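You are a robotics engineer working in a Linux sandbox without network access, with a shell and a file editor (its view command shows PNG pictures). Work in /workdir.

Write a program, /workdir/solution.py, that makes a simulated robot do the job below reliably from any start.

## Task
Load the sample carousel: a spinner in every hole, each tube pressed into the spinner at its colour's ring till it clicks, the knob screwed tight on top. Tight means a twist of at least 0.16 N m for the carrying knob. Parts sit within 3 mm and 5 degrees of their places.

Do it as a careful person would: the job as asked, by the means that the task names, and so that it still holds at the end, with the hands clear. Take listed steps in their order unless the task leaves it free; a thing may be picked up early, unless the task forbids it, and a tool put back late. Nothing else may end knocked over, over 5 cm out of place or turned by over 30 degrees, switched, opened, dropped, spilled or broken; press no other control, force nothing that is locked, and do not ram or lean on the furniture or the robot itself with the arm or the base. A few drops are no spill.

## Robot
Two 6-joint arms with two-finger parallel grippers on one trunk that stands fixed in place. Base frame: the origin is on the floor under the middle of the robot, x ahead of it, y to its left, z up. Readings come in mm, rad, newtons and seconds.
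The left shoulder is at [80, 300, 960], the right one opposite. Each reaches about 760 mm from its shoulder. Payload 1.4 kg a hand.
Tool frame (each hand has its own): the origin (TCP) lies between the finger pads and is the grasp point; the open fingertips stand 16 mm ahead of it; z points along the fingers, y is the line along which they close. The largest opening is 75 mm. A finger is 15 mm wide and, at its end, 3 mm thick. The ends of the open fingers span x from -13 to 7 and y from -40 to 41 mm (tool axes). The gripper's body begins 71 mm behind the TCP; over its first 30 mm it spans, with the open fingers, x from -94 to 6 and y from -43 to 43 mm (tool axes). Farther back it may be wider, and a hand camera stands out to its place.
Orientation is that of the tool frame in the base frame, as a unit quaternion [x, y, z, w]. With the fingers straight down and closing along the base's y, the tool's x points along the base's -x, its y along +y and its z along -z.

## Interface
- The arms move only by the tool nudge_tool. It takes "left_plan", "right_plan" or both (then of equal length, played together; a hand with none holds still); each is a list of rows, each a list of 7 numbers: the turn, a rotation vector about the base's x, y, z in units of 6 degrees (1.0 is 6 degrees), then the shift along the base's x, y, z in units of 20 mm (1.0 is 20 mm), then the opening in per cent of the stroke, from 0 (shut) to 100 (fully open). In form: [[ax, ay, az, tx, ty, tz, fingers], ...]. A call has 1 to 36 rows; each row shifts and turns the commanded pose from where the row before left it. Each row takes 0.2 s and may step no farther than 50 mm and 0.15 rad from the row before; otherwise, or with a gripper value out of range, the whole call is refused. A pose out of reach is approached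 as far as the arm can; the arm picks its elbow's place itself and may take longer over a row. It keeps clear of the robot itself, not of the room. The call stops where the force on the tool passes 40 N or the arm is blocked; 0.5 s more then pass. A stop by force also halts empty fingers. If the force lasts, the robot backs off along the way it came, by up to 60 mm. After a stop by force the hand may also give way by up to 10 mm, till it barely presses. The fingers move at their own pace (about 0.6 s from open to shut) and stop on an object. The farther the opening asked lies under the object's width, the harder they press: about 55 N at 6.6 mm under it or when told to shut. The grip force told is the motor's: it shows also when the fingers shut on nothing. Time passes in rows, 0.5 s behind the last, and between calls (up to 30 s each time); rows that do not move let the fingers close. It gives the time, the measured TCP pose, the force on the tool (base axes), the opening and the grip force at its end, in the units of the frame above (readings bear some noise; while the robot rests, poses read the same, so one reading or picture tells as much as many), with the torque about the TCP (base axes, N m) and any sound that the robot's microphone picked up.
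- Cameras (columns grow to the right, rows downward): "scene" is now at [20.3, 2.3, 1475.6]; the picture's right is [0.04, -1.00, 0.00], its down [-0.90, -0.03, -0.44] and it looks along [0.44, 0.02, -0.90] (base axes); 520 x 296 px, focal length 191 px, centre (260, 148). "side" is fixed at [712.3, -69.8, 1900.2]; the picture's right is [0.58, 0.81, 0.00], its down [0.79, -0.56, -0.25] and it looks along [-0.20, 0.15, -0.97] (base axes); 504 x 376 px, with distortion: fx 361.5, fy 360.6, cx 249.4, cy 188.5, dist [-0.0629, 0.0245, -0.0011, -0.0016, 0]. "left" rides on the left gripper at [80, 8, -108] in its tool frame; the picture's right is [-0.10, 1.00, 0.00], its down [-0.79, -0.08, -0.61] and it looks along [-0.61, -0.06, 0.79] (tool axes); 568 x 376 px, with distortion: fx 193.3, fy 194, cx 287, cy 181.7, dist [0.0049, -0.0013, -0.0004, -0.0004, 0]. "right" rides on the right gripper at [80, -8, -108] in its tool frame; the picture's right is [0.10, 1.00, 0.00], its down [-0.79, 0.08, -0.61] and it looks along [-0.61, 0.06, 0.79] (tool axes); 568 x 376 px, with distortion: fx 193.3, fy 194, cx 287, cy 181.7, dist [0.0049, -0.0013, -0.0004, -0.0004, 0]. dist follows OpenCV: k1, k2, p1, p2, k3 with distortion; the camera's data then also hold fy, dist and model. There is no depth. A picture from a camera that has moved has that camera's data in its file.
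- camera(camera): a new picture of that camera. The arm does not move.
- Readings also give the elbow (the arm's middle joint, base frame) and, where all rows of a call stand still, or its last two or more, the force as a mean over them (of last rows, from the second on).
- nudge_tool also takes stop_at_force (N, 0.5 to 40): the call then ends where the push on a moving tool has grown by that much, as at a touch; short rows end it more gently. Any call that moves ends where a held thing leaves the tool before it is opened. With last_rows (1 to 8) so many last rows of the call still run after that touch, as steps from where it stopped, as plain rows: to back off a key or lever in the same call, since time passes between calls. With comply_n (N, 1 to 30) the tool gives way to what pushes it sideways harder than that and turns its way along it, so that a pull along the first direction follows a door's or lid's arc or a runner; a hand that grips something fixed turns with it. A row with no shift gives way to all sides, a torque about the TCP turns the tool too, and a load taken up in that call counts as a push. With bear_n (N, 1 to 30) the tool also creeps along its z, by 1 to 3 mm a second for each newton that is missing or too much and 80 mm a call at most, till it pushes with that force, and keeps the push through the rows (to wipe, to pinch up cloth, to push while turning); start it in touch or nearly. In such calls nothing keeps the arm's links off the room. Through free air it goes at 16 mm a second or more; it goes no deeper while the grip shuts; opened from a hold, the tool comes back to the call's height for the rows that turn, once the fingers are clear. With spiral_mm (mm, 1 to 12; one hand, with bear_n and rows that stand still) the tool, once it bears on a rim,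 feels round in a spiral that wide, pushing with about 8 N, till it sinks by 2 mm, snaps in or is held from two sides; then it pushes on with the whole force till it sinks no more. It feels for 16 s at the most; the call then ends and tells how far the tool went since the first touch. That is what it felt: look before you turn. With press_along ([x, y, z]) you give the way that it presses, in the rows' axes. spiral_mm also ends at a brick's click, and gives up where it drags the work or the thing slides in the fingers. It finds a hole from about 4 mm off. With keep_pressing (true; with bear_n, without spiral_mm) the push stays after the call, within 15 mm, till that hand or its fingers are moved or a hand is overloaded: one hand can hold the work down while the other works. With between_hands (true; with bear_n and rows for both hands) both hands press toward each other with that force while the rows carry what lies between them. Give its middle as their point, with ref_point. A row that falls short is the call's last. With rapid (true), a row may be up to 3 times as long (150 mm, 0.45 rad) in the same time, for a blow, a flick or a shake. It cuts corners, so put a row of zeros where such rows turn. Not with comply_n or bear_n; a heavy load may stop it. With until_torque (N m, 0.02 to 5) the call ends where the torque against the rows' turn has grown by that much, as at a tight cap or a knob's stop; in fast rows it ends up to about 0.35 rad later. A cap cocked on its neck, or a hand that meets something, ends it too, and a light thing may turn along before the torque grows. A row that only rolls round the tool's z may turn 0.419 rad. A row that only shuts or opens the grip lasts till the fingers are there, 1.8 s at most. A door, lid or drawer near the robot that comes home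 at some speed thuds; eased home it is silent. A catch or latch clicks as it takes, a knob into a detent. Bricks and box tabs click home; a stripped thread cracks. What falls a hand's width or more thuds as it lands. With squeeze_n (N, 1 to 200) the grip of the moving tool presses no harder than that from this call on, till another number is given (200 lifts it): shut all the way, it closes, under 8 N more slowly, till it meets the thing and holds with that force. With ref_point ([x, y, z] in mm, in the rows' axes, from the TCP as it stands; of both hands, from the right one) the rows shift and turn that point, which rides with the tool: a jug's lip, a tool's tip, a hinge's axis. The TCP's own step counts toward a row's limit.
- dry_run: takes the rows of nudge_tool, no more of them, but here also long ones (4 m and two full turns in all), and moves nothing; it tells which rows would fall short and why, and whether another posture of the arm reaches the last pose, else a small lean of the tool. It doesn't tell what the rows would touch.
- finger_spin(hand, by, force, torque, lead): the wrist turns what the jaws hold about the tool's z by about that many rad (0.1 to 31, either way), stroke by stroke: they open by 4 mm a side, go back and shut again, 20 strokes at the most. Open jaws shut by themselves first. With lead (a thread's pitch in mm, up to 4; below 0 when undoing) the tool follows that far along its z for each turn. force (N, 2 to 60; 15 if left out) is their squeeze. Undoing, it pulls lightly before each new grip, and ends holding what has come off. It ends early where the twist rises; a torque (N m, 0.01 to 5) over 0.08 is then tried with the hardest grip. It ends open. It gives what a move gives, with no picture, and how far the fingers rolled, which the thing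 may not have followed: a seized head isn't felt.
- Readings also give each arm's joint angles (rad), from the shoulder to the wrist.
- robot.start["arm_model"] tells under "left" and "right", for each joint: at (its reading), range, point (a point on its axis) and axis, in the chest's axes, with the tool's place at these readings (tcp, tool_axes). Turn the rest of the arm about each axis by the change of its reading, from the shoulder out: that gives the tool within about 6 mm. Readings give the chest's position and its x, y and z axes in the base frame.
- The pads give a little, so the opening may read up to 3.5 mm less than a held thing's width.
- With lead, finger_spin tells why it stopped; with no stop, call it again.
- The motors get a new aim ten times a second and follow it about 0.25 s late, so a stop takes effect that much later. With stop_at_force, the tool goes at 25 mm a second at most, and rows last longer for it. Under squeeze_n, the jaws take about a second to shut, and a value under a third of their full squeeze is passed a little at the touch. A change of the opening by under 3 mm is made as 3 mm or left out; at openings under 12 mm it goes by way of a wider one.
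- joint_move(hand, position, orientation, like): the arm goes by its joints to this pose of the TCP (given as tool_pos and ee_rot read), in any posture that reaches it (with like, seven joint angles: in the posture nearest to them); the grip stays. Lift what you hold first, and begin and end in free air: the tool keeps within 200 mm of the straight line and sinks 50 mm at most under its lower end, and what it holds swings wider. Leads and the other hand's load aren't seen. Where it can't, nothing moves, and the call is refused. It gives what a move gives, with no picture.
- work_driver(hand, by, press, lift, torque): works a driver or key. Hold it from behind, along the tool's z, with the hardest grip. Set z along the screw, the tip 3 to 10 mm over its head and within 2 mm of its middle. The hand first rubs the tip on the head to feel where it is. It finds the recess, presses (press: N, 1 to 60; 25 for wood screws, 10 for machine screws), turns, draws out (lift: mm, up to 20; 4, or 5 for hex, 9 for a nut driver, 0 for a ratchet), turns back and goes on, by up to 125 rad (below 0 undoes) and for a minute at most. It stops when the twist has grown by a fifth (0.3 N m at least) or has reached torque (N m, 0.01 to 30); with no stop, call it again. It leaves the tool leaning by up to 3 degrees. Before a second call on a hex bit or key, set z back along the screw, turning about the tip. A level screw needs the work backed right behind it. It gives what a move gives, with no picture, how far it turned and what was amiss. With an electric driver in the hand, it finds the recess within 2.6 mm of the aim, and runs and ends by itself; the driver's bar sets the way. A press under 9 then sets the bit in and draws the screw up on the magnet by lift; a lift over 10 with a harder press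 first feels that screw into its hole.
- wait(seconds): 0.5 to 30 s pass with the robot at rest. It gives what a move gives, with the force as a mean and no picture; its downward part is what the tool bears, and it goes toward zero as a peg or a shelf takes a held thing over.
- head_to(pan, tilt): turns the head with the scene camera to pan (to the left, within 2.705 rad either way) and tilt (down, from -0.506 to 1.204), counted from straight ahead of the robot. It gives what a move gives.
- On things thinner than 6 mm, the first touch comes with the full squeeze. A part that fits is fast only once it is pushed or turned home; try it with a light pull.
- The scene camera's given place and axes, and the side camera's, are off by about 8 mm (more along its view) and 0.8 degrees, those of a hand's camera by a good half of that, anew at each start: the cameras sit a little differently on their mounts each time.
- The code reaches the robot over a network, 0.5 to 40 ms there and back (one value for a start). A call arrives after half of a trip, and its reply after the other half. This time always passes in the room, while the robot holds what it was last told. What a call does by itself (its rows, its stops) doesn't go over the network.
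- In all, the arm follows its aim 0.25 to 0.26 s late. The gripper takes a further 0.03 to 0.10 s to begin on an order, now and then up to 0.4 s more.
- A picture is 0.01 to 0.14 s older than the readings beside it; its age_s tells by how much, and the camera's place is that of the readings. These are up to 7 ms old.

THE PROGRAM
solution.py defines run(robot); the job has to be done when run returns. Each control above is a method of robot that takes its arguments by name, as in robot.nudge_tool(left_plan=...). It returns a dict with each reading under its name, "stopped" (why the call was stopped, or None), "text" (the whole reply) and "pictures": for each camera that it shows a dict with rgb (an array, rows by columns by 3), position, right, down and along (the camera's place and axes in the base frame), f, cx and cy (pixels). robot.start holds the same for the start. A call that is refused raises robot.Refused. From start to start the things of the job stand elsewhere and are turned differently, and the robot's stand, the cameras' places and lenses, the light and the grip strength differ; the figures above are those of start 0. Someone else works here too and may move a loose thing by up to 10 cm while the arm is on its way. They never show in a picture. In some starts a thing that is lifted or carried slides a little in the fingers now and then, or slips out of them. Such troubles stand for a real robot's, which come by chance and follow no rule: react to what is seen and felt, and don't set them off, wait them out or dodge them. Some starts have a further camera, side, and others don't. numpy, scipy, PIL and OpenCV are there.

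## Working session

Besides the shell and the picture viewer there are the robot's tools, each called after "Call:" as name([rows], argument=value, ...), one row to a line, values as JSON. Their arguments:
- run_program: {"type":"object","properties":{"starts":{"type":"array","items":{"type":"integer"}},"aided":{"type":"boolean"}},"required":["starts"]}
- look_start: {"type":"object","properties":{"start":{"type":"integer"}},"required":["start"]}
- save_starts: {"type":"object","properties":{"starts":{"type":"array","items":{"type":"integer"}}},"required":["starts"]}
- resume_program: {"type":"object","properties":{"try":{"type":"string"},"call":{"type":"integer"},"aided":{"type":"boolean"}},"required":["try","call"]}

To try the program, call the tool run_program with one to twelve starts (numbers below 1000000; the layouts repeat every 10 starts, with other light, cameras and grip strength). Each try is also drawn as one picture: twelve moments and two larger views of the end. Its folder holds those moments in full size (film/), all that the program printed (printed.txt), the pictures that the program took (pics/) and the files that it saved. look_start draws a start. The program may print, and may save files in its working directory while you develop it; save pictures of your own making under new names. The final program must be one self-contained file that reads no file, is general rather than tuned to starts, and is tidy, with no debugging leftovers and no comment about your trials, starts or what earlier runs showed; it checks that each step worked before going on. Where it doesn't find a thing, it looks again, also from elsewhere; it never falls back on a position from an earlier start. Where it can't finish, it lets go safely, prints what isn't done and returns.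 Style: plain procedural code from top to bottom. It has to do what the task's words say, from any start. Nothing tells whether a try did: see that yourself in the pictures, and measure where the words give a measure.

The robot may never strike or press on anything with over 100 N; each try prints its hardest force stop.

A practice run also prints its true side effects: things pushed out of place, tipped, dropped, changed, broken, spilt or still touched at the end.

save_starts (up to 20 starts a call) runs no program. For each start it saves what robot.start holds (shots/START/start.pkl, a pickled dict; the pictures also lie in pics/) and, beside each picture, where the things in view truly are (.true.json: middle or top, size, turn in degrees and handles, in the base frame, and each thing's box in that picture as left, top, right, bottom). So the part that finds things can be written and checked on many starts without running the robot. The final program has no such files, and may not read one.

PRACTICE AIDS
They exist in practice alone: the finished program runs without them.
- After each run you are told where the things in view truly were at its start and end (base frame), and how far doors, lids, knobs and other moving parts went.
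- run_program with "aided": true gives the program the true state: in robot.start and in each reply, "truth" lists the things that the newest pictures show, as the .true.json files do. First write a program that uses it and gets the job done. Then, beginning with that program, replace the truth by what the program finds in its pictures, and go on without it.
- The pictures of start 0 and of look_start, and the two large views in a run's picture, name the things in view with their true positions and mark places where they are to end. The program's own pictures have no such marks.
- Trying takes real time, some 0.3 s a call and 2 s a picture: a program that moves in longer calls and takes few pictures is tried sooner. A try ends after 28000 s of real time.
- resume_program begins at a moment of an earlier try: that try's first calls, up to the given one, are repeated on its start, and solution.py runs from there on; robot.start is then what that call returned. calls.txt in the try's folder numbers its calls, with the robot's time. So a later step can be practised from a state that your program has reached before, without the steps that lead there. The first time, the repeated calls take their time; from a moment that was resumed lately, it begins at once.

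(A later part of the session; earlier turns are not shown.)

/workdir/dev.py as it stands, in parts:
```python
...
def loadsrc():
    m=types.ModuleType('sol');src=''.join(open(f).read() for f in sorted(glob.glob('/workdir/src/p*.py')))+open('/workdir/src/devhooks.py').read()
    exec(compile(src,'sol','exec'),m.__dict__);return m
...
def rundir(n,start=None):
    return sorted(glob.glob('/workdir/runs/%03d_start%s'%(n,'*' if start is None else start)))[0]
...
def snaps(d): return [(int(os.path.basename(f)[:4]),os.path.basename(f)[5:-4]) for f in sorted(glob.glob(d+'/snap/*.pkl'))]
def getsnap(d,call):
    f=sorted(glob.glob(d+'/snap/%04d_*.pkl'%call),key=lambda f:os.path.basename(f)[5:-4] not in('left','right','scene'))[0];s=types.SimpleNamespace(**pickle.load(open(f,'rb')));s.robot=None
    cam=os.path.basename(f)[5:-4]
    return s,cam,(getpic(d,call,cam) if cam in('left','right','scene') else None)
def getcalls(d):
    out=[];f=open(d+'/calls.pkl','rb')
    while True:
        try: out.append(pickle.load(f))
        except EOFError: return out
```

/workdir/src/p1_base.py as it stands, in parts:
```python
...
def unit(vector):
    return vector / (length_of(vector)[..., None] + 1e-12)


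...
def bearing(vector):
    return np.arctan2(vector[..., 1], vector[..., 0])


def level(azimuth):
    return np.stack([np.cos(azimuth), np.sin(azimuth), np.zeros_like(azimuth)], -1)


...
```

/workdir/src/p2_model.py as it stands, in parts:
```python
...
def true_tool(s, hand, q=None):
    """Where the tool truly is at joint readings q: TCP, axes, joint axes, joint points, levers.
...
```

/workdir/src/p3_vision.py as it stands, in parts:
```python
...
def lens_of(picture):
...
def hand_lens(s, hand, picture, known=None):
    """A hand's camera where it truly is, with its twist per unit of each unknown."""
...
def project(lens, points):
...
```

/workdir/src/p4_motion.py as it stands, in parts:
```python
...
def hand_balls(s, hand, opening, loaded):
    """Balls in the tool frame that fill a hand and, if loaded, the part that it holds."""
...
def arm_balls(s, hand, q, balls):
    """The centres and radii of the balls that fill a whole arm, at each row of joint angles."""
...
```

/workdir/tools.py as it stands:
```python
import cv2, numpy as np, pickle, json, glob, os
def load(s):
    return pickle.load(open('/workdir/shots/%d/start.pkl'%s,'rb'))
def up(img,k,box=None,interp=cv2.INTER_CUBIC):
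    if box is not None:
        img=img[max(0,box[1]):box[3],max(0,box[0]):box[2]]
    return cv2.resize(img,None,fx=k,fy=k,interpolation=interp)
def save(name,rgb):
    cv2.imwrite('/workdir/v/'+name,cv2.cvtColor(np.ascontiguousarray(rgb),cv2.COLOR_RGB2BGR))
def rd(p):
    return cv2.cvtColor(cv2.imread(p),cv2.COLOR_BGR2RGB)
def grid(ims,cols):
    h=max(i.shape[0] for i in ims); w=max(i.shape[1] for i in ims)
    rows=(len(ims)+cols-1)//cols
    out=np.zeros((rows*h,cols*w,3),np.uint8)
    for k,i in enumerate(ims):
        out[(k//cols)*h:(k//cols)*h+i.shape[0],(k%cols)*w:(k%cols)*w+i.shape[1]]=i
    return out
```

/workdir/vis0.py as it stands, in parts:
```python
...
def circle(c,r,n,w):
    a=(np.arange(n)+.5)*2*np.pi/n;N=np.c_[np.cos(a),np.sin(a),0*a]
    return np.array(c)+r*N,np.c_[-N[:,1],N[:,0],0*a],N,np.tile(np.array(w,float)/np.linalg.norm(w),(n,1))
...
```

```bash
cd /workdir && awk -F'[][ ]' '$2>=440 && $2<=480' runs/025_start58/log.txt | grep -E "^\[" | cut -c1-250 | head -70; cat dev.py | head -80
```

```text
[440 1399s] look left carousel:0.74/81 greenT:1.00/41 S3:0.92/12 S5:0.60/20 S7:0.96/23 S8:0.70/61 whiteT:0.96/27 yellowT:0.70/23 glass:1.00/64 ROOTS carousel:0.81/265 
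[441 1401s] look right blackT:1.00/23 blueT:0.88/32 carousel:0.85/268 greenT:0.79/24 orangeT:0.85/27 purpleT:0.86/29 redT:0.81/26 S1:0.62/76 S2:0.76/72 S3:0.85/66 S4:0.82/62 S5:0.66/38 S6:0.90/40 S7:0.60/20 S8:0.83/18 tube rack:0.64/36 whiteT:1.00/20
[441 1401s] ENTER [ -1.58  -0.43 -13.69] F [0.8, -0.5, 1.0] in hand [ 0.73  0.13  1.18 -0.09  1.4 ]
[442 1418s] follow left n 22 move [ -0.05   2.99  21.11 -24.59  -0.12  -0.18] miss [-0.   -0.41  0.09  0.07  0.12  0.18] mm [-0.29  0.34  3.12]
[442 1418s] LOWERED [   0.46   -0.07 -120.56] of 123.55 [0.9, -0.7, 0.3]
[444 1422s] follow left n 4 move [ 0.02 -1.81 -3.85  5.57 -0.01  0.01] miss [-0.02 -0.19  0.01  0.16  0.01 -0.01] mm [-0.4   0.4   1.32]
[445 1424s] look left carousel:0.78/189 greenT:0.88/42 S1:0.56/62 S2:0.54/92 S3:0.55/83 S4:0.44/142 S6:0.83/103 S7:0.86/22 S8:0.78/69 whiteT:1.00/11 yellowT:1.00/58 ROOTS carousel:0.69/877 
[446 1426s] look right blackT:0.92/24 blueT:0.88/32 carousel:0.86/268 greenT:0.84/25 orangeT:0.89/27 purpleT:0.88/26 redT:0.84/25 S1:0.71/76 S2:0.78/72 S3:0.88/65 S4:0.81/62 S5:0.64/36 S6:0.92/36 S7:0.70/20 S8:0.83/18 tube rack:0.71/35 whiteT:1.00/15
[446 1426s] SEATED yellow tube [ 1.   58.    0.97 32.  ] [-0.02 -0.15  2.44  0.16  0.05]
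[446 1426s] PRESS yellow tube left 0.70 177.00 39.00
[448 1429s] follow left n 10 move [ -0.15  15.05 -37.21  38.62  -0.18  -0.26] miss [ 0.03 -0.96  0.26 -0.41  0.13  0.09] mm [ 0.44 -0.16  8.58]
[449 1431s] look left carousel:0.87/193 greenT:1.00/41 S1:0.63/52 S3:0.70/82 S4:0.35/46 S5:0.00/8 S6:0.71/85 S7:0.88/24 S8:0.75/67 whiteT:1.00/29 yellowT:0.94/51 ROOTS carousel:0.77/685 
[450 1432s] TEXT nudge_tool None ['left hand out of reach, approached as far as the arm can: row 6 (row 6: the arm would meet the other arm; short by 16.0 mm and 0.017 rad)', 'the left forearm leant on something, up to 4 N']
[451 1433s] follow left n 5 move [ 0.12  0.06  9.28 -7.85 -0.19 -0.13] miss [-0.   -0.86 -1.71  1.31  0.07  0.01] mm [ 1.46 -0.18 16.81]
[452 1434s] look left carousel:0.82/254 greenT:1.00/25 S1:0.50/94 S2:0.45/73 S3:0.69/87 S4:0.46/127 S6:0.81/97 S7:0.88/25 S8:0.78/74 whiteT:1.00/23 yellowT:1.00/56 ROOTS carousel:0.72/935 
[452 1434s] reach miss [10.75 -0.79 11.63]
[453 1435s] TEXT nudge_tool None ['left hand out of reach, approached as far as the arm can: row 1 (row 1: the arm would meet the other arm; short by 4.0 mm and 0.0 rad)']
[454 1436s] follow left n 2 move [ 0.06  0.84  1.7  -1.4  -0.22  0.03] miss [-0.   -0.84 -1.76  1.4   0.33 -0.03] mm [ 1.54  0.6  16.66]
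[455 1437s] look left carousel:0.82/253 greenT:1.00/25 S1:0.50/94 S2:0.55/71 S3:0.68/87 S4:0.47/127 S6:0.79/97 S7:0.92/25 S8:0.78/74 whiteT:1.00/24 yellowT:0.98/56 ROOTS carousel:0.72/933 
[455 1437s] reach miss [10.86 -0.8  11.69]
[456 1438s] TEXT nudge_tool None ['left hand out of reach, approached as far as the arm can: row 2 (row 2: the arm would meet the other arm; short by 12.0 mm and 0.017 rad)']
[457 1439s] follow left n 2 move [ 0.    0.81  1.77 -1.44 -0.33  0.01] miss [-0.06 -0.81 -1.77  1.44  0.22 -0.01] mm [ 1.49  0.82 16.45]
[458 1440s] look left carousel:0.81/254 greenT:0.96/25 S1:0.49/94 S2:0.51/72 S3:0.72/87 S4:0.50/127 S6:0.76/97 S7:0.92/25 S8:0.80/74 whiteT:1.00/23 yellowT:0.96/56 ROOTS carousel:0.72/934 
[458 1440s] reach miss [10.78 -0.92 11.6 ]
[459 1442s] TEXT nudge_tool None ['left hand out of reach, approached as far as the arm can: row 1 (row 1: the arm would meet the other arm; short by 4.0 mm and 0.0 rad)']
[460 1442s] follow left n 2 move [ 0.06  0.79  1.79 -1.45 -0.26  0.02] miss [-0.01 -0.79 -1.79  1.45  0.38 -0.02] mm [ 1.49  0.78 16.33]
[461 1444s] look left carousel:0.80/254 greenT:1.00/25 S1:0.50/94 S2:0.52/71 S3:0.69/87 S4:0.47/127 S6:0.78/97 S7:0.88/25 S8:0.78/74 whiteT:1.00/25 yellowT:0.98/56 ROOTS carousel:0.71/935 
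[461 1444s] reach miss [10.79 -0.9  11.62]
[461 1444s] SETBACK press ('yellow tube',) the fingers did not get round the yellow tube 
[461 1444s] PRESS yellow tube left 0.74 177.00 42.00
[462 1449s] follow right n 27 move [-59.19 -70.13  54.89 -13.92 -53.93 -76.89] miss [-0.11 -0.11  0.23 -0.29  0.13  0.11] mm [ 0.43 -0.67 -0.49]
[463 1450s] follow left n 3 move [ 3.29  0.54 -4.54  4.65 15.6  18.52] miss [-0.08  0.09 -0.1   0.05 -0.13 -0.13] mm [ 0.29  0.47 -0.41]
[464 1452s] look left carousel:0.85/162 greenT:0.98/47 S3:0.68/73 S4:0.48/56 S5:0.42/53 S6:0.84/86 S8:0.86/71 whiteT:1.00/25 yellowT:0.96/52 ROOTS carousel:0.79/625 
[465 1454s] follow left n 4 move [-0.02 -0.81  8.91 -8.06  0.46  0.25] miss [ 0.14  0.3  -0.09 -0.02 -0.17  0.04] mm [-0.28 -1.92 -2.33]
[466 1455s] look left carousel:0.68/237 greenT:0.97/31 S1:0.56/36 S2:0.39/62 S3:0.58/74 S4:0.51/148 S5:0.38/53 S6:0.77/97 S8:0.82/77 whiteT:1.00/14 yellowT:0.95/58 ROOTS carousel:0.65/887 
[466 1455s] reach miss [-2.55  0.55 -1.9 ]
[467 1457s] follow left n 1 move [-0.09 -0.33  0.05 -0.1   0.12  0.01] miss [-0.02  0.05 -0.05 -0.13 -0.   -0.01] mm [0.67 0.   0.15]
[468 1458s] look left carousel:0.70/216 greenT:0.95/40 S1:0.65/26 S2:0.41/44 S3:0.59/73 S4:0.53/150 S5:0.33/54 S6:0.76/98 S8:0.81/78 whiteT:1.00/14 yellowT:0.95/58 ROOTS carousel:0.67/851 
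[468 1458s] reach miss [0.86 0.72 0.07]
[470 1471s] push 11.50 False [ 0.    0.    0.    0.06  0.   -0.11] opening 6.80 [-0.2   0.16 -0.13]
[471 1479s] TEXT nudge_tool None ['heard: snap']
[471 1479s] push 14 True [0.11 0.11 0.   0.06 0.   0.  ] opening 6.80 [-0.59 -1.02 -1.24]
[473 1483s] follow left n 4 move [ 0.02  0.42 -7.3   6.88 -0.    0.  ] miss [-0.02  0.15 -0.5   0.23  0.   -0.12] mm [0.77 0.   1.25]
[473 1483s] PLAN purple tube to 5 right cost 1.00 tilt 63.00 depth 123.55
[475 1490s] follow right n 22 move [ 39.2   58.17 -11.28 -27.02  59.94  69.38] miss [-0.13 -0.13 -0.   -0.02 -0.18  0.12] mm [ 0.38 -0.26  0.43]
[476 1491s] look right blackT:0.64/11 blueT:0.90/51 carousel:0.84/55 orangeT:0.75/28 purpleT:0.60/53 redT:0.79/33 S3:1.00/21 S5:0.76/42 tube rack:0.32/69 whiteT:1.00/9 ROOTS carousel:0.85/127 tube rack:0.63/245 
[477 1493s] follow right n 5 move [ -6.2    2.4    3.42 -15.44  -2.42 -11.77] miss [-0.22  0.01  0.07 -0.43 -0.27 -0.31] mm [ 0.98 -0.53 -0.41]
[478 1494s] look right blueT:0.63/68 carousel:1.00/19 orangeT:0.28/39 purpleT:0.68/80 redT:0.90/29 tube rack:0.36/69 ROOTS carousel:0.96/23 tube rack:0.57/290 
[478 1494s] reach miss [-0.86  0.72 -1.25]
[479 1498s] gripped 10.40 27.20
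[480 1503s] follow right n 10 move [  0.03  -6.96 -10.43  17.26   0.01   0.02] miss [-0.14  0.31 -0.17  0.21 -0.13 -0.25] mm [ 0.18 -0.77 -1.59]
import sys,types,pickle,time,copy
from tools import *
np.set_printoptions(precision=2,suppress=True,linewidth=200)
def loadsrc():
    m=types.ModuleType('sol');src=''.join(open(f).read() for f in sorted(glob.glob('/workdir/src/p*.py')))+open('/workdir/src/devhooks.py').read()
    exec(compile(src,'sol','exec'),m.__dict__);return m
def overlay(rgb,shown,k=3,box=None,gam=.7,text=''):
    im=up((255*(rgb/255.)**gam).astype('u1'),k).copy()
    if shown is not None:
        e,rest,ok=shown
        for u,o in zip(e.pixels,ok):
            cv2.circle(im,tuple(np.round((u*k+(k-1)/2)*16).astype(int)),12,(0,255,0) if o else (255,0,255),-1,cv2.LINE_AA,4)
    im=im[::-1,::-1]
    if box is not None: im=im[max(0,box[1])*k:box[3]*k,max(0,box[0])*k:box[2]*k]
    im=np.ascontiguousarray(im);cv2.putText(im,text,(5,20),0,0.6,(255,255,0),2)
    return im
def wire(M,s,hand,pic,names,k=8,centre=None,half=(40,40),gam=.6,text=''):
    """zoomed crop with the model's edges as dots"""
    known={};lens=M.hand_lens(s,hand,pic,known)
    e=M.joined(M.outline(s,M.draw_scene(s,known),lens,names,known,spacing=1.2),M.finger_outline(s,hand,lens,known) if hand in names else None)
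    u=M.project(lens,np.array(centre)[None])[0].round().astype(int)
    x0,y0=max(u[0]-half[0],0),max(u[1]-half[1],0)
    im=up((255*(pic['rgb']/255.)**gam).astype('u1'),k,(x0,y0,u[0]+half[0],u[1]+half[1])).copy()
    if e is not None:
        for p in M.project(lens,e.points): cv2.circle(im,tuple(np.round(((p-[x0,y0])*k+(k-1)/2)*16).astype(int)),16,(255,0,0),-1,cv2.LINE_AA,4)
    im=np.ascontiguousarray(im[::-1,::-1]);cv2.putText(im,text,(5,20),0,0.6,(255,255,0),2)
    return im

def rundir(n,start=None):
    return sorted(glob.glob('/workdir/runs/%03d_start%s'%(n,'*' if start is None else start)))[0]
def getpic(d,call,cam):
    S=[c for c,t in snaps(d) if t==cam];F=sorted((f for f in glob.glob(d+'/pics/*_%s.json'%cam) if not os.path.basename(f).startswith('000')),key=lambda f:int(os.path.basename(f).split('_')[0]))
    f=F[S.index(call)-len(S)]
    j=json.load(open(f));j['rgb']=rd(f[:-4]+'png');return j
def snaps(d): return [(int(os.path.basename(f)[:4]),os.path.basename(f)[5:-4]) for f in sorted(glob.glob(d+'/snap/*.pkl'))]
def getsnap(d,call):
    f=sorted(glob.glob(d+'/snap/%04d_*.pkl'%call),key=lambda f:os.path.basename(f)[5:-4] not in('left','right','scene'))[0];s=types.SimpleNamespace(**pickle.load(open(f,'rb')));s.robot=None
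    cam=os.path.basename(f)[5:-4]
    return s,cam,(getpic(d,call,cam) if cam in('left','right','scene') else None)
def getcalls(d):
    out=[];f=open(d+'/calls.pkl','rb')
    while True:
        try: out.append(pickle.load(f))
        except EOFError: return out
```

```bash
cd /workdir && grep -l "would meet the other arm" runs/*/log.txt; grep -h "leant" runs/*/log.txt | cut -c1-220; cat > t39.py <<'EOF'
from dev import *
M=loadsrc()
import re
for d in sorted(glob.glob('runs/*/')):
    if not os.path.exists(d+'log.txt'): continue
    ev=[int(l[1:].split()[0]) for l in open(d+'log.txt') if 'would meet the other arm' in l and l.startswith('[')]
    if not ev: continue
    calls={c[0]:c for c in getcalls(d)}
    S=[c for c,t in snaps(d)]
    last=-99
    for e in ev:
        if e-last<15: last=e; continue
        last=e
        try: s=getsnap(d,max(c for c in S if c<=e))[0]
        except Exception as ex: print(d,e,ex); continue
        r=calls[e][3]
        hand='left' if 'left_plan' in calls[e][2] else 'right'
        try:
            q={h:np.array(r[h+'_joint angles'])[M.JOINTS] for h in M.HANDS}
            B={h:M.arm_balls(s,h,q[h],M.hand_balls(s,h,r[h+'_opening'],False)) for h in M.HANDS}
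        except Exception as ex: print(d,e,ex); continue
        G=M.cdist(B['left'][0][0],B['right'][0][0])-B['left'][1][:,None]-B['right'][1]
        i,j=np.unravel_index(G.argmin(),G.shape)
        print(d,e,hand,'gap %.0f'%G.min(),'balls',i,j,'of',G.shape,B['left'][0][0][i],B['right'][0][0][j])
        print('    ',q['left']/M.DEG,q['right']/M.DEG, r['left_elbow'],r['right_elbow'],r['left_tool_pos'],r['right_tool_pos'])
EOF
python t39.py
```

```text
runs/008_start0/log.txt
runs/014_start0/log.txt
runs/022_start31/log.txt
runs/022_start32/log.txt
runs/022_start33/log.txt
runs/022_start46/log.txt
runs/025_start51/log.txt
runs/025_start58/log.txt
[450 1432s] TEXT nudge_tool None ['left hand out of reach, approached as far as the arm can: row 6 (row 6: the arm would meet the other arm; short by 16.0 mm and 0.017 rad)', 'the left forearm leant on something, up to 4
runs/008_start0/ 20 left gap 51 balls 51 51 of (60, 60) [248.82  83.79 958.92] [258.72  -5.15 933.66]
     [ 36.9   16.1  106.91  37.7  107.31  39.59] [ 47.61  20.11  99.69  64.11 133.9   95.4 ] [133.9, 244.1, 1214.0] [135.0, -218.1, 1208.0] [376.5, 90.7, 891.7] [352.6, -103.9, 914.2]
runs/014_start0/ 58 left gap 50 balls 38 8 of (60, 60) [ 542.25  -23.44 1015.73] [ 569.02  -83.46 1024.43]
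     [ 36.33  46.98  52.43  37.87 126.91  32.2 ] [ 10.89  38.62  55.12  42.28  50.48 -35.92] [232.1, 174.2, 1139.9] [241.0, -265.1, 1166.1] [581.2, 17.4, 971.3] [592.8, -109.8, 1028.7]
runs/022_start31/ 339 left gap 35 balls 46 8 of (60, 60) [ 323.54 -233.06  984.61] [ 270.03 -256.99 1037.4 ]
     [ 64.69  73.51  41.48 -26.99 126.62   3.72] [ -0.57 -40.22 123.13  60.22  89.61  -0.52] [177.1, 53.2, 1035.2] [-90.1, -297.9, 1161.9] [460.0, -319.9, 949.6] [254.1, -301.0, 1032.6]
runs/022_start32/ 717 right gap 66 balls 31 57 of (60, 60) [ 379.42   19.86 1094.63] [ 449.14  -59.84 1148.85]
     [ 57.3   17.3   88.92  68.81 144.79  86.  ] [30.71 45.89 56.78 40.68 89.73 -3.72] [113.1, 217.1, 1212.1] [239.9, -193.0, 1144.0] [350.3, 52.2, 996.4] [550.9, -10.6, 929.1]
runs/022_start33/ 407 right gap 56 balls 46 56 of (60, 60) [ 344.5    -0.45 1132.44] [ 402.92 -120.8  1133.46]
     [ 45.61  32.31  67.32  76.6  142.78  85.49] [ 26.3   37.01  76.78 -10.77  70.07  -2.12] [173.2, 185.0, 1183.1] [219.9, -220.9, 1170.7] [431.5, 71.6, 992.1] [611.6, 34.0, 1032.1]
runs/022_start46/ 160 left gap 51 balls 55 46 of (60, 60) [ 433.5   175.35 1091.53] [ 407.4    49.5  1101.99]
     [17.82 60.5  42.63 19.08 74.71 -5.9 ] [ 47.21  45.32  51.68  61.02 146.22  72.42] [298.2, 222.9, 1090.1] [201.0, -147.8, 1146.0] [693.5, 54.6, 930.6] [498.8, 4.3, 983.4]
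runs/025_start51/ 333 left gap 36 balls 46 8 of (60, 60) [ 319.79 -239.22  974.48] [ 271.95 -255.65 1036.05]
     [ 65.09  75.57  39.59 -26.7  126.8    2.98] [ -0.11 -40.11 123.13  60.28  90.01   0.29] [176.1, 50.0, 1026.1] [-90.1, -300.0, 1162.0] [457.4, -323.2, 937.4] [254.2, -299.8, 1032.8]
runs/025_start58/ 450 left gap 83 balls 53 46 of (60, 60) [ 309.9   221.56 1151.6 ] [ 264.09   61.1  1142.94]
     [17.07 44.29 56.38 38.5  87.89 -1.6 ] [ 59.19  30.02  68.18  74.08 143.81  76.89] [255.0, 240.0, 1148.9] [138.1, -170.0, 1189.1] [612.6, 124.4, 952.2] [369.1, 5.4, 1006.9]
```

```bash
cd /workdir && ls runs/025_start58/film runs/025_start51/film; cat runs/025_start58/calls.txt | sed -n '448,452p' | cut -c1-200; cat src/p2_model.py
```

```text
runs/025_start51/film:
00_0s.png
01_17s.png
02_58s.png
03_91s.png
04_121s.png
05_156s.png
06_220s.png
07_281s.png
08_351s.png
09_435s.png
10_579s.png
11_698s.png

runs/025_start58/film:
00_0s.png
01_61s.png
02_126s.png
03_217s.png
04_336s.png
05_524s.png
06_723s.png
07_939s.png
08_1162s.png
09_1438s.png
10_1770s.png
11_2129s.png
448 932.5 s nudge_tool
449 932.5 s camera
450 934.4 s nudge_tool
451 935.1 s joint_move
452 935.1 s camera


# ---------------------------------------------------------------- the estimate

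# One arm's unknowns, with their prior spread.
ARM_PRIOR = {"base": [4, 4, 4], "zero": np.array([1, 1, 1, 1.5, 1.5, 2.5]) * DEG,
             "sag": np.array([0.5, 0.5, 0.5]) * DEG, "play": np.full(6, 0.1 * DEG),
             "wander": np.array([0.07, 0.1, 0.1, 0.15, 0.15, 0.25]) * DEG,
             "tip": [2, 2, 2], "mount turn": np.full(3, 0.4 * DEG), "mount shift": [3, 3, 6],
             "zoom": [0.008]}
STANDS = ("carousel", "spinner rack", "tube rack")
SPINNERS = [f"spinner {k + 1}" for k in range(8)]
TUBES = [name + " tube" for name in COLOURS]
PARTS = SPINNERS + TUBES + ["knob"]
# How far a joint's command runs ahead of it while it moves down, and up, its range.
LAG = np.array([[-0.45, -1.75, -1.1, -1.4, -0.95, -0.95], [0.45, 1.25, 1.0, 1.2, 0.95, 0.95]]) * DEG
# How the shoulder's share of that grows with each 400 mm of reach beyond the first.
LAG_GROWTH = np.array([[0, -1.6, 0, 0, 0, 0], [0, 0.85, 0, 0, 0, 0]]) * DEG


def new_state(robot):
    start = robot.start
    s = SimpleNamespace(robot=robot, now=start, arms={}, index={}, found=set(), parts={}, walls=[],
                        heard=[], doubted=set(), tried=[], haunts={}, head=np.array(start["pictures"]["scene"]["position"], float))
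    prior = {(hand, key): spread for hand in HANDS for key, spread in ARM_PRIOR.items()}
    prior["bench"] = [10]
    prior.update({name: [1, 1, 0.01] for name in STANDS})
    prior.update({name: [1, 1, 1, 0.01, 0.01] for name in PARTS})
    spreads = []
    for key, spread in prior.items():
        s.index[key] = np.arange(len(spread)) + len(spreads)
        spreads += list(spread)
    s.x, s.cov = np.zeros(len(spreads)), np.diag(np.square(spreads))
    s.x[s.index["bench"]] = BENCH_Z
    for hand in HANDS:
        arm = s.arms[hand] = read_arm(start, hand)
        arm.q = np.array(start[hand + "_joint angles"], float)[JOINTS]
        arm.aim, arm.calls, arm.way = arm.q.copy(), np.inf, np.zeros(6)
        arm.lag, arm.local_lag = LAG.copy(), np.zeros((2, 6))
        arm.opening = arm.order = min(start[hand + "_opening"], OPEN)
        tcp, rot = forward(arm, arm.q)[:2]
        picture = start["pictures"][hand]
        arm.half_view = np.array(picture["rgb"].shape[1::-1]) / 2 / picture["f"]
        arm.eye = rot.T @ (picture["position"] - tcp)
        arm.eye_axes = rot.T @ nearest_rotation([picture[k] for k in ("right", "down", "along")]).T
    return s


def reset(s, key, values, spreads):
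    """Forget what was known of some unknowns and give them a new mean and spread."""
    i = s.index[key]
    s.x[i] = values
    s.cov[i, :] = s.cov[:, i] = 0
    s.cov[i, i] = np.square(spreads)


def loosen(s, key, spreads):
    i = s.index[key]
    s.cov[i, i] += np.square(spreads)


def way_at(arm, q):
    """On which side of its backlash each joint lies (-1 to 1) once it has moved on to q."""
    return np.clip(arm.way + (q - arm.q) / (0.15 * DEG), -1, 1)


def take_readings(s, reply):
    """Keep a reply's readings; the error of a joint that has moved is less well known."""
    s.now = reply
    s.heard.append(str(reply.get("heard", "")))
    for hand, arm in s.arms.items():
        q = np.array(reply[hand + "_joint angles"], float)[JOINTS]
        step = q - arm.q
        arm.way, arm.q, arm.opening = way_at(arm, q), q, reply[hand + "_opening"]
        keep = np.exp(-np.abs(step) / (12 * DEG) - np.abs(step).max() / (40 * DEG) - 0.04 * (step != 0))
        i = s.index[hand, "wander"]
        s.x[i] *= keep
        s.cov[i, :] *= keep[:, None]
        s.cov[:, i] *= keep
        s.cov[i, i] += (1 - keep ** 2) * ARM_PRIOR["wander"] ** 2


def true_tool(s, hand, q=None):
    """Where the tool truly is at joint readings q: TCP, axes, joint axes, joint points, levers.

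    The levers say how far the hand's weight hangs out from the shoulder, elbow and wrist.
    """
    arm = s.arms[hand]
    q = arm.q if q is None else q
    x = lambda key: s.x[s.index[hand, key]]
    tcp, _, axes, points = forward(arm, q)
    lever = -np.cross(axes, tcp[..., None, :] - points)[..., 1:4, 2] / [400, 400, 200]
    true = q + x("zero") + x("wander") - x("play") * way_at(arm, q)
    true[..., 1:4] += x("sag") * lever
    tcp, rot, axes, points = forward(arm, true)
    return tcp + rot @ x("tip") + x("base"), rot, axes, points + x("base"), lever


def joints_for(s, hand, tcp, rot):
    """The joint readings at which the tool truly has these poses."""
    arm = s.arms[hand]
    q = inverse(arm, tcp, rot)
    for _ in range(3):
        read, read_axes = forward(arm, q)[:2]
        true, true_axes = true_tool(s, hand, q)[:2]
        q = inverse(arm, read + tcp - true, rot @ np.swapaxes(true_axes, -1, -2) @ read_axes)
    return q


def pose(s, name, known=None):
    """A body's origin, its axes, and its twist per unit of each unknown."""
    if known is not None and name in known:
        return known[name]
    twist = np.zeros((6, len(s.x)))
    if name in HANDS:
        origin, rot, axes, points, lever = true_tool(s, name)
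        joints = spins(axes, points)
        for key, columns in (("base", shifts(np.eye(3))), ("zero", joints), ("wander", joints),
                             ("play", -joints * s.arms[name].way), ("sag", joints[:, 1:4] * lever),
                             ("tip", shifts(rot.T))):
            twist[:, s.index[name, key]] = columns
    elif name == "bench":
        origin, rot = UP * s.x[s.index["bench"]], np.eye(3)
        twist[5, s.index["bench"]] = 1
    elif name in STANDS:
        x, y, yaw = s.x[s.index[name]]
        origin, rot = np.array([x, y, s.x[s.index["bench"][0]]]), turn(yaw * UP)
        twist[5, s.index["bench"]] = 1
        twist[:, s.index[name]] = np.hstack([shifts(np.eye(3)[:2]), spins(UP[None], origin)])
    else:
        part, x = s.parts[name], s.x[s.index[name]]
        origin, rot, twist = pose(s, part.on, known)
        seat = rot @ part.axes
        pivot = origin + rot @ part.at + seat @ x[:3]
        rot = turn(seat[:, :2] @ x[3:]) @ seat
        origin = pivot - part.pivot * rot[:, 2]
        twist = twist.copy()
        twist[:, s.index[name]] = np.hstack([shifts(seat.T), spins(seat.T[:2], pivot)])
    if known is not None:
        known[name] = origin, rot, twist
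    return origin, rot, twist


def seat_part(s, name, on, at, spreads, pivot=0.0, axes=np.eye(3), slot=None):
    """Say that a part rests on a body, with the point `pivot` up its axis at `at` there."""
    s.parts[name] = SimpleNamespace(on=on, at=np.array(at, float), axes=axes, pivot=pivot, slot=slot)
    reset(s, name, 0, spreads)


def point_on(s, name, height=0.0, at=(0, 0)):
    origin, rot, _ = pose(s, name)
    return origin + rot @ [*at, height]


def kind_of(name):
    return "spinner" if name in SPINNERS else name


def root_of(s, name):
    """The stand or hand that carries a body; a loose part is its own root."""
    while name in s.parts and s.parts[name].on != "bench":
        name = s.parts[name].on
    return name


def bodies(s):
    """The stands that have been found, and the parts whose places are known."""
    return s.found | {name for name in s.parts if root_of(s, name) in (*s.found, *HANDS, *s.parts)}


def carried_by(s, root):
    """A body, if it has been found, with all the parts that it carries."""
    return [name for name in sorted(bodies(s)) if root_of(s, name) == root]


def other(hand):
    return HANDS[1 - HANDS.index(hand)]


def copy_of(s):
    """A copy of the state whose estimate can be changed freely."""
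    return SimpleNamespace(**{**vars(s), "x": s.x.copy(), "cov": s.cov.copy(), "found": set(s.found),
                              "parts": dict(s.parts), "arms": {hand: copy(arm) for hand, arm in s.arms.items()}})
```

View /workdir/runs/025_start58/film/07_939s.png

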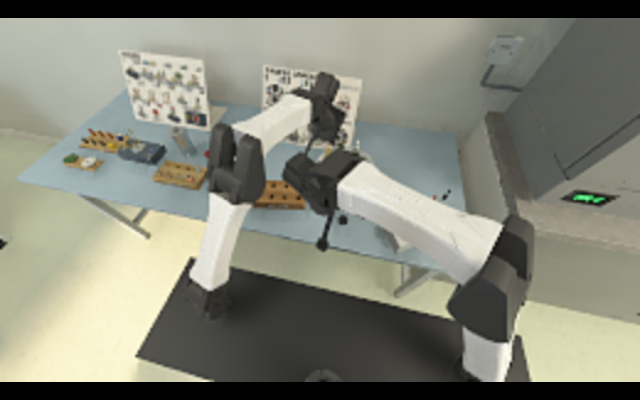

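View /workdir/runs/025_start58/film.png

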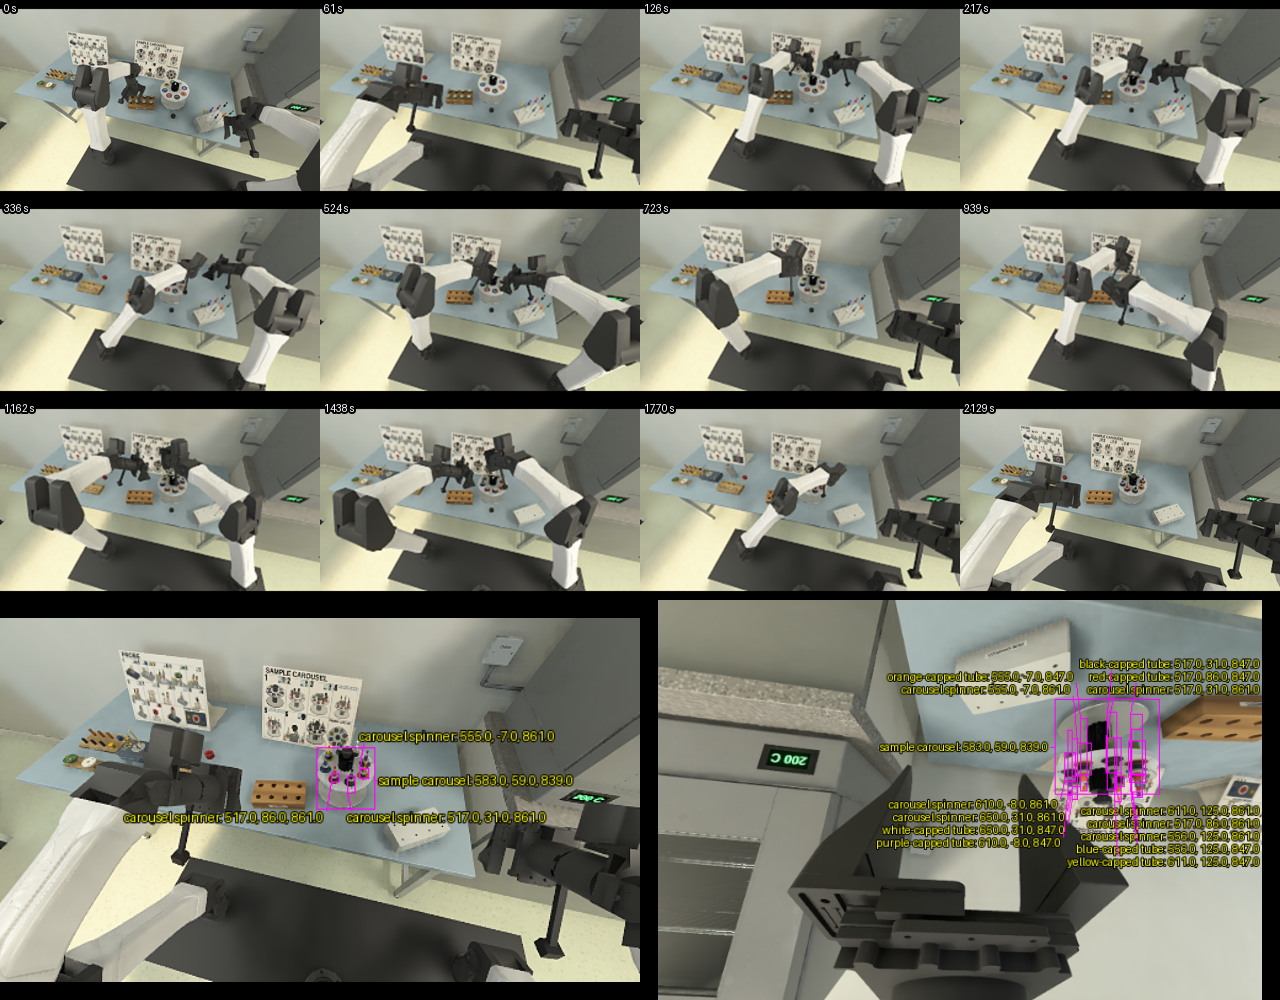

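```bash
cd /workdir && cat > t40.py <<'EOF'
from dev import *
M=loadsrc()
import sys
ims=[]
for a in sys.argv[1:]:
    run,start,call=map(int,a.split(','))
    d=rundir(run,start);s,cam,pic=getsnap(d,call)
    lens=M.hand_lens(s,cam,pic) if cam in M.HANDS else M.lens_of(pic)
    k=2
    im=up((255*(pic['rgb']/255.)**.55).astype('u1'),k).copy()
    for h in M.HANDS:
        if h==cam: continue
        q=s.arms[h].q
        c,r=M.arm_balls(s,h,q,M.hand_balls(s,h,s.arms[h].opening,False));c=c[0]
        tcp,rot,axes,points,_=M.true_tool(s,h)
        wc=tcp+rot@M.WRIST_CENTRE
        link=M.unit(wc-points[3]); top=axes[4]*np.sign(np.cross(link,np.cross(M.UP,M.level(M.bearing(wc-points[0]))))@axes[4])
        print(a,h,'axis5.top',axes[4]@top,q/M.DEG)
        extra=[(wc+top*t,3) for t in (0,20,40,60,80,100,120)]
        for (p,rad),col in [((p,rad),(0,255,0)) for p,rad in zip(c[44:],r[44:])]+[(e,(255,0,0)) for e in extra]:
            z=(p-lens.at)@lens.axes[:,2]
            if z<30: continue
            u=M.project(lens,p[None])[0]
            cv2.circle(im,tuple((u*k).astype(int).tolist()),int(rad*lens.focal[0]*k/z),col,1,cv2.LINE_AA)
    if cam in M.HANDS: im=im[::-1,::-1]
    ims.append(cv2.resize(np.ascontiguousarray(im),(1040,688)) if cam in M.HANDS else cv2.copyMakeBorder(im,0,96,0,0,0))
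while len(ims)%2: ims.append(ims[0]*0)
save('t40',np.vstack([np.hstack(ims[i:i+2]) for i in range(0,len(ims),2)]))
EOF
grep -n "def save" -A6 tools.py; python t40.py 25,58,441 25,58,10 25,51,322 25,51,336
```

```text
8:def save(name,rgb):
9-    cv2.imwrite('/workdir/v/'+name,cv2.cvtColor(np.ascontiguousarray(rgb),cv2.COLOR_RGB2BGR))
10-def rd(p):
11-    return cv2.cvtColor(cv2.imread(p),cv2.COLOR_BGR2RGB)
12-def grid(ims,cols):
13-    h=max(i.shape[0] for i in ims); w=max(i.shape[1] for i in ims)
14-    rows=(len(ims)+cols-1)//cols
25,58,441 left axis5.top 0.999999999998 [17.07 30.31 68.41 25.5  88.29 -1.2 ]
25,58,10 left axis5.top 0.9999999999979996 [  0.11 -40.22 123.19  60.22  90.18   0.  ]
25,58,10 right axis5.top -0.9999999999980003 [ -0.29 -40.28 123.13  60.1   89.9    0.11]
25,51,322 left axis5.top 0.9999999999979998 [30.71 39.19 73.28 19.48 90.93  2.29]
25,51,336 left axis5.top 0.9999999999979996 [ 64.97  75.69  39.59 -26.7  126.8    2.98]Traceback (most recent call last):
  File "/workdir/t40.py", line 28, in <module>
    save('t40',np.vstack([np.hstack(ims[i:i+2]) for i in range(0,len(ims),2)]))
    ~~~~^^^^^^^^^^^^^^^^^^^^^^^^^^^^^^^^^^^^^^^^^^^^^^^^^^^^^^^^^^^^^^^^^^^^^^^
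  File "/workdir/tools.py", line 9, in save
    cv2.imwrite('/workdir/v/'+name,cv2.cvtColor(np.ascontiguousarray(rgb),cv2.COLOR_RGB2BGR))
    ~~~~~~~~~~~^^^^^^^^^^^^^^^^^^^^^^^^^^^^^^^^^^^^^^^^^^^^^^^^^^^^^^^^^^^^^^^^^^^^^^^^^^^^^^
cv2.error: OpenCV(4.12.0) /io/opencv/modules/imgcodecs/src/loadsave.cpp:1051: error: (-2:Unspecified error) could not find a writer for the specified extension in function 'imwrite_'
```

```bash
cd /workdir && sed -i "s/save('t40'/save('t40.png'/" t40.py && python t40.py 25,58,441 25,58,10 25,51,322 25,51,336 >/dev/null
```

```text
(no output)
```

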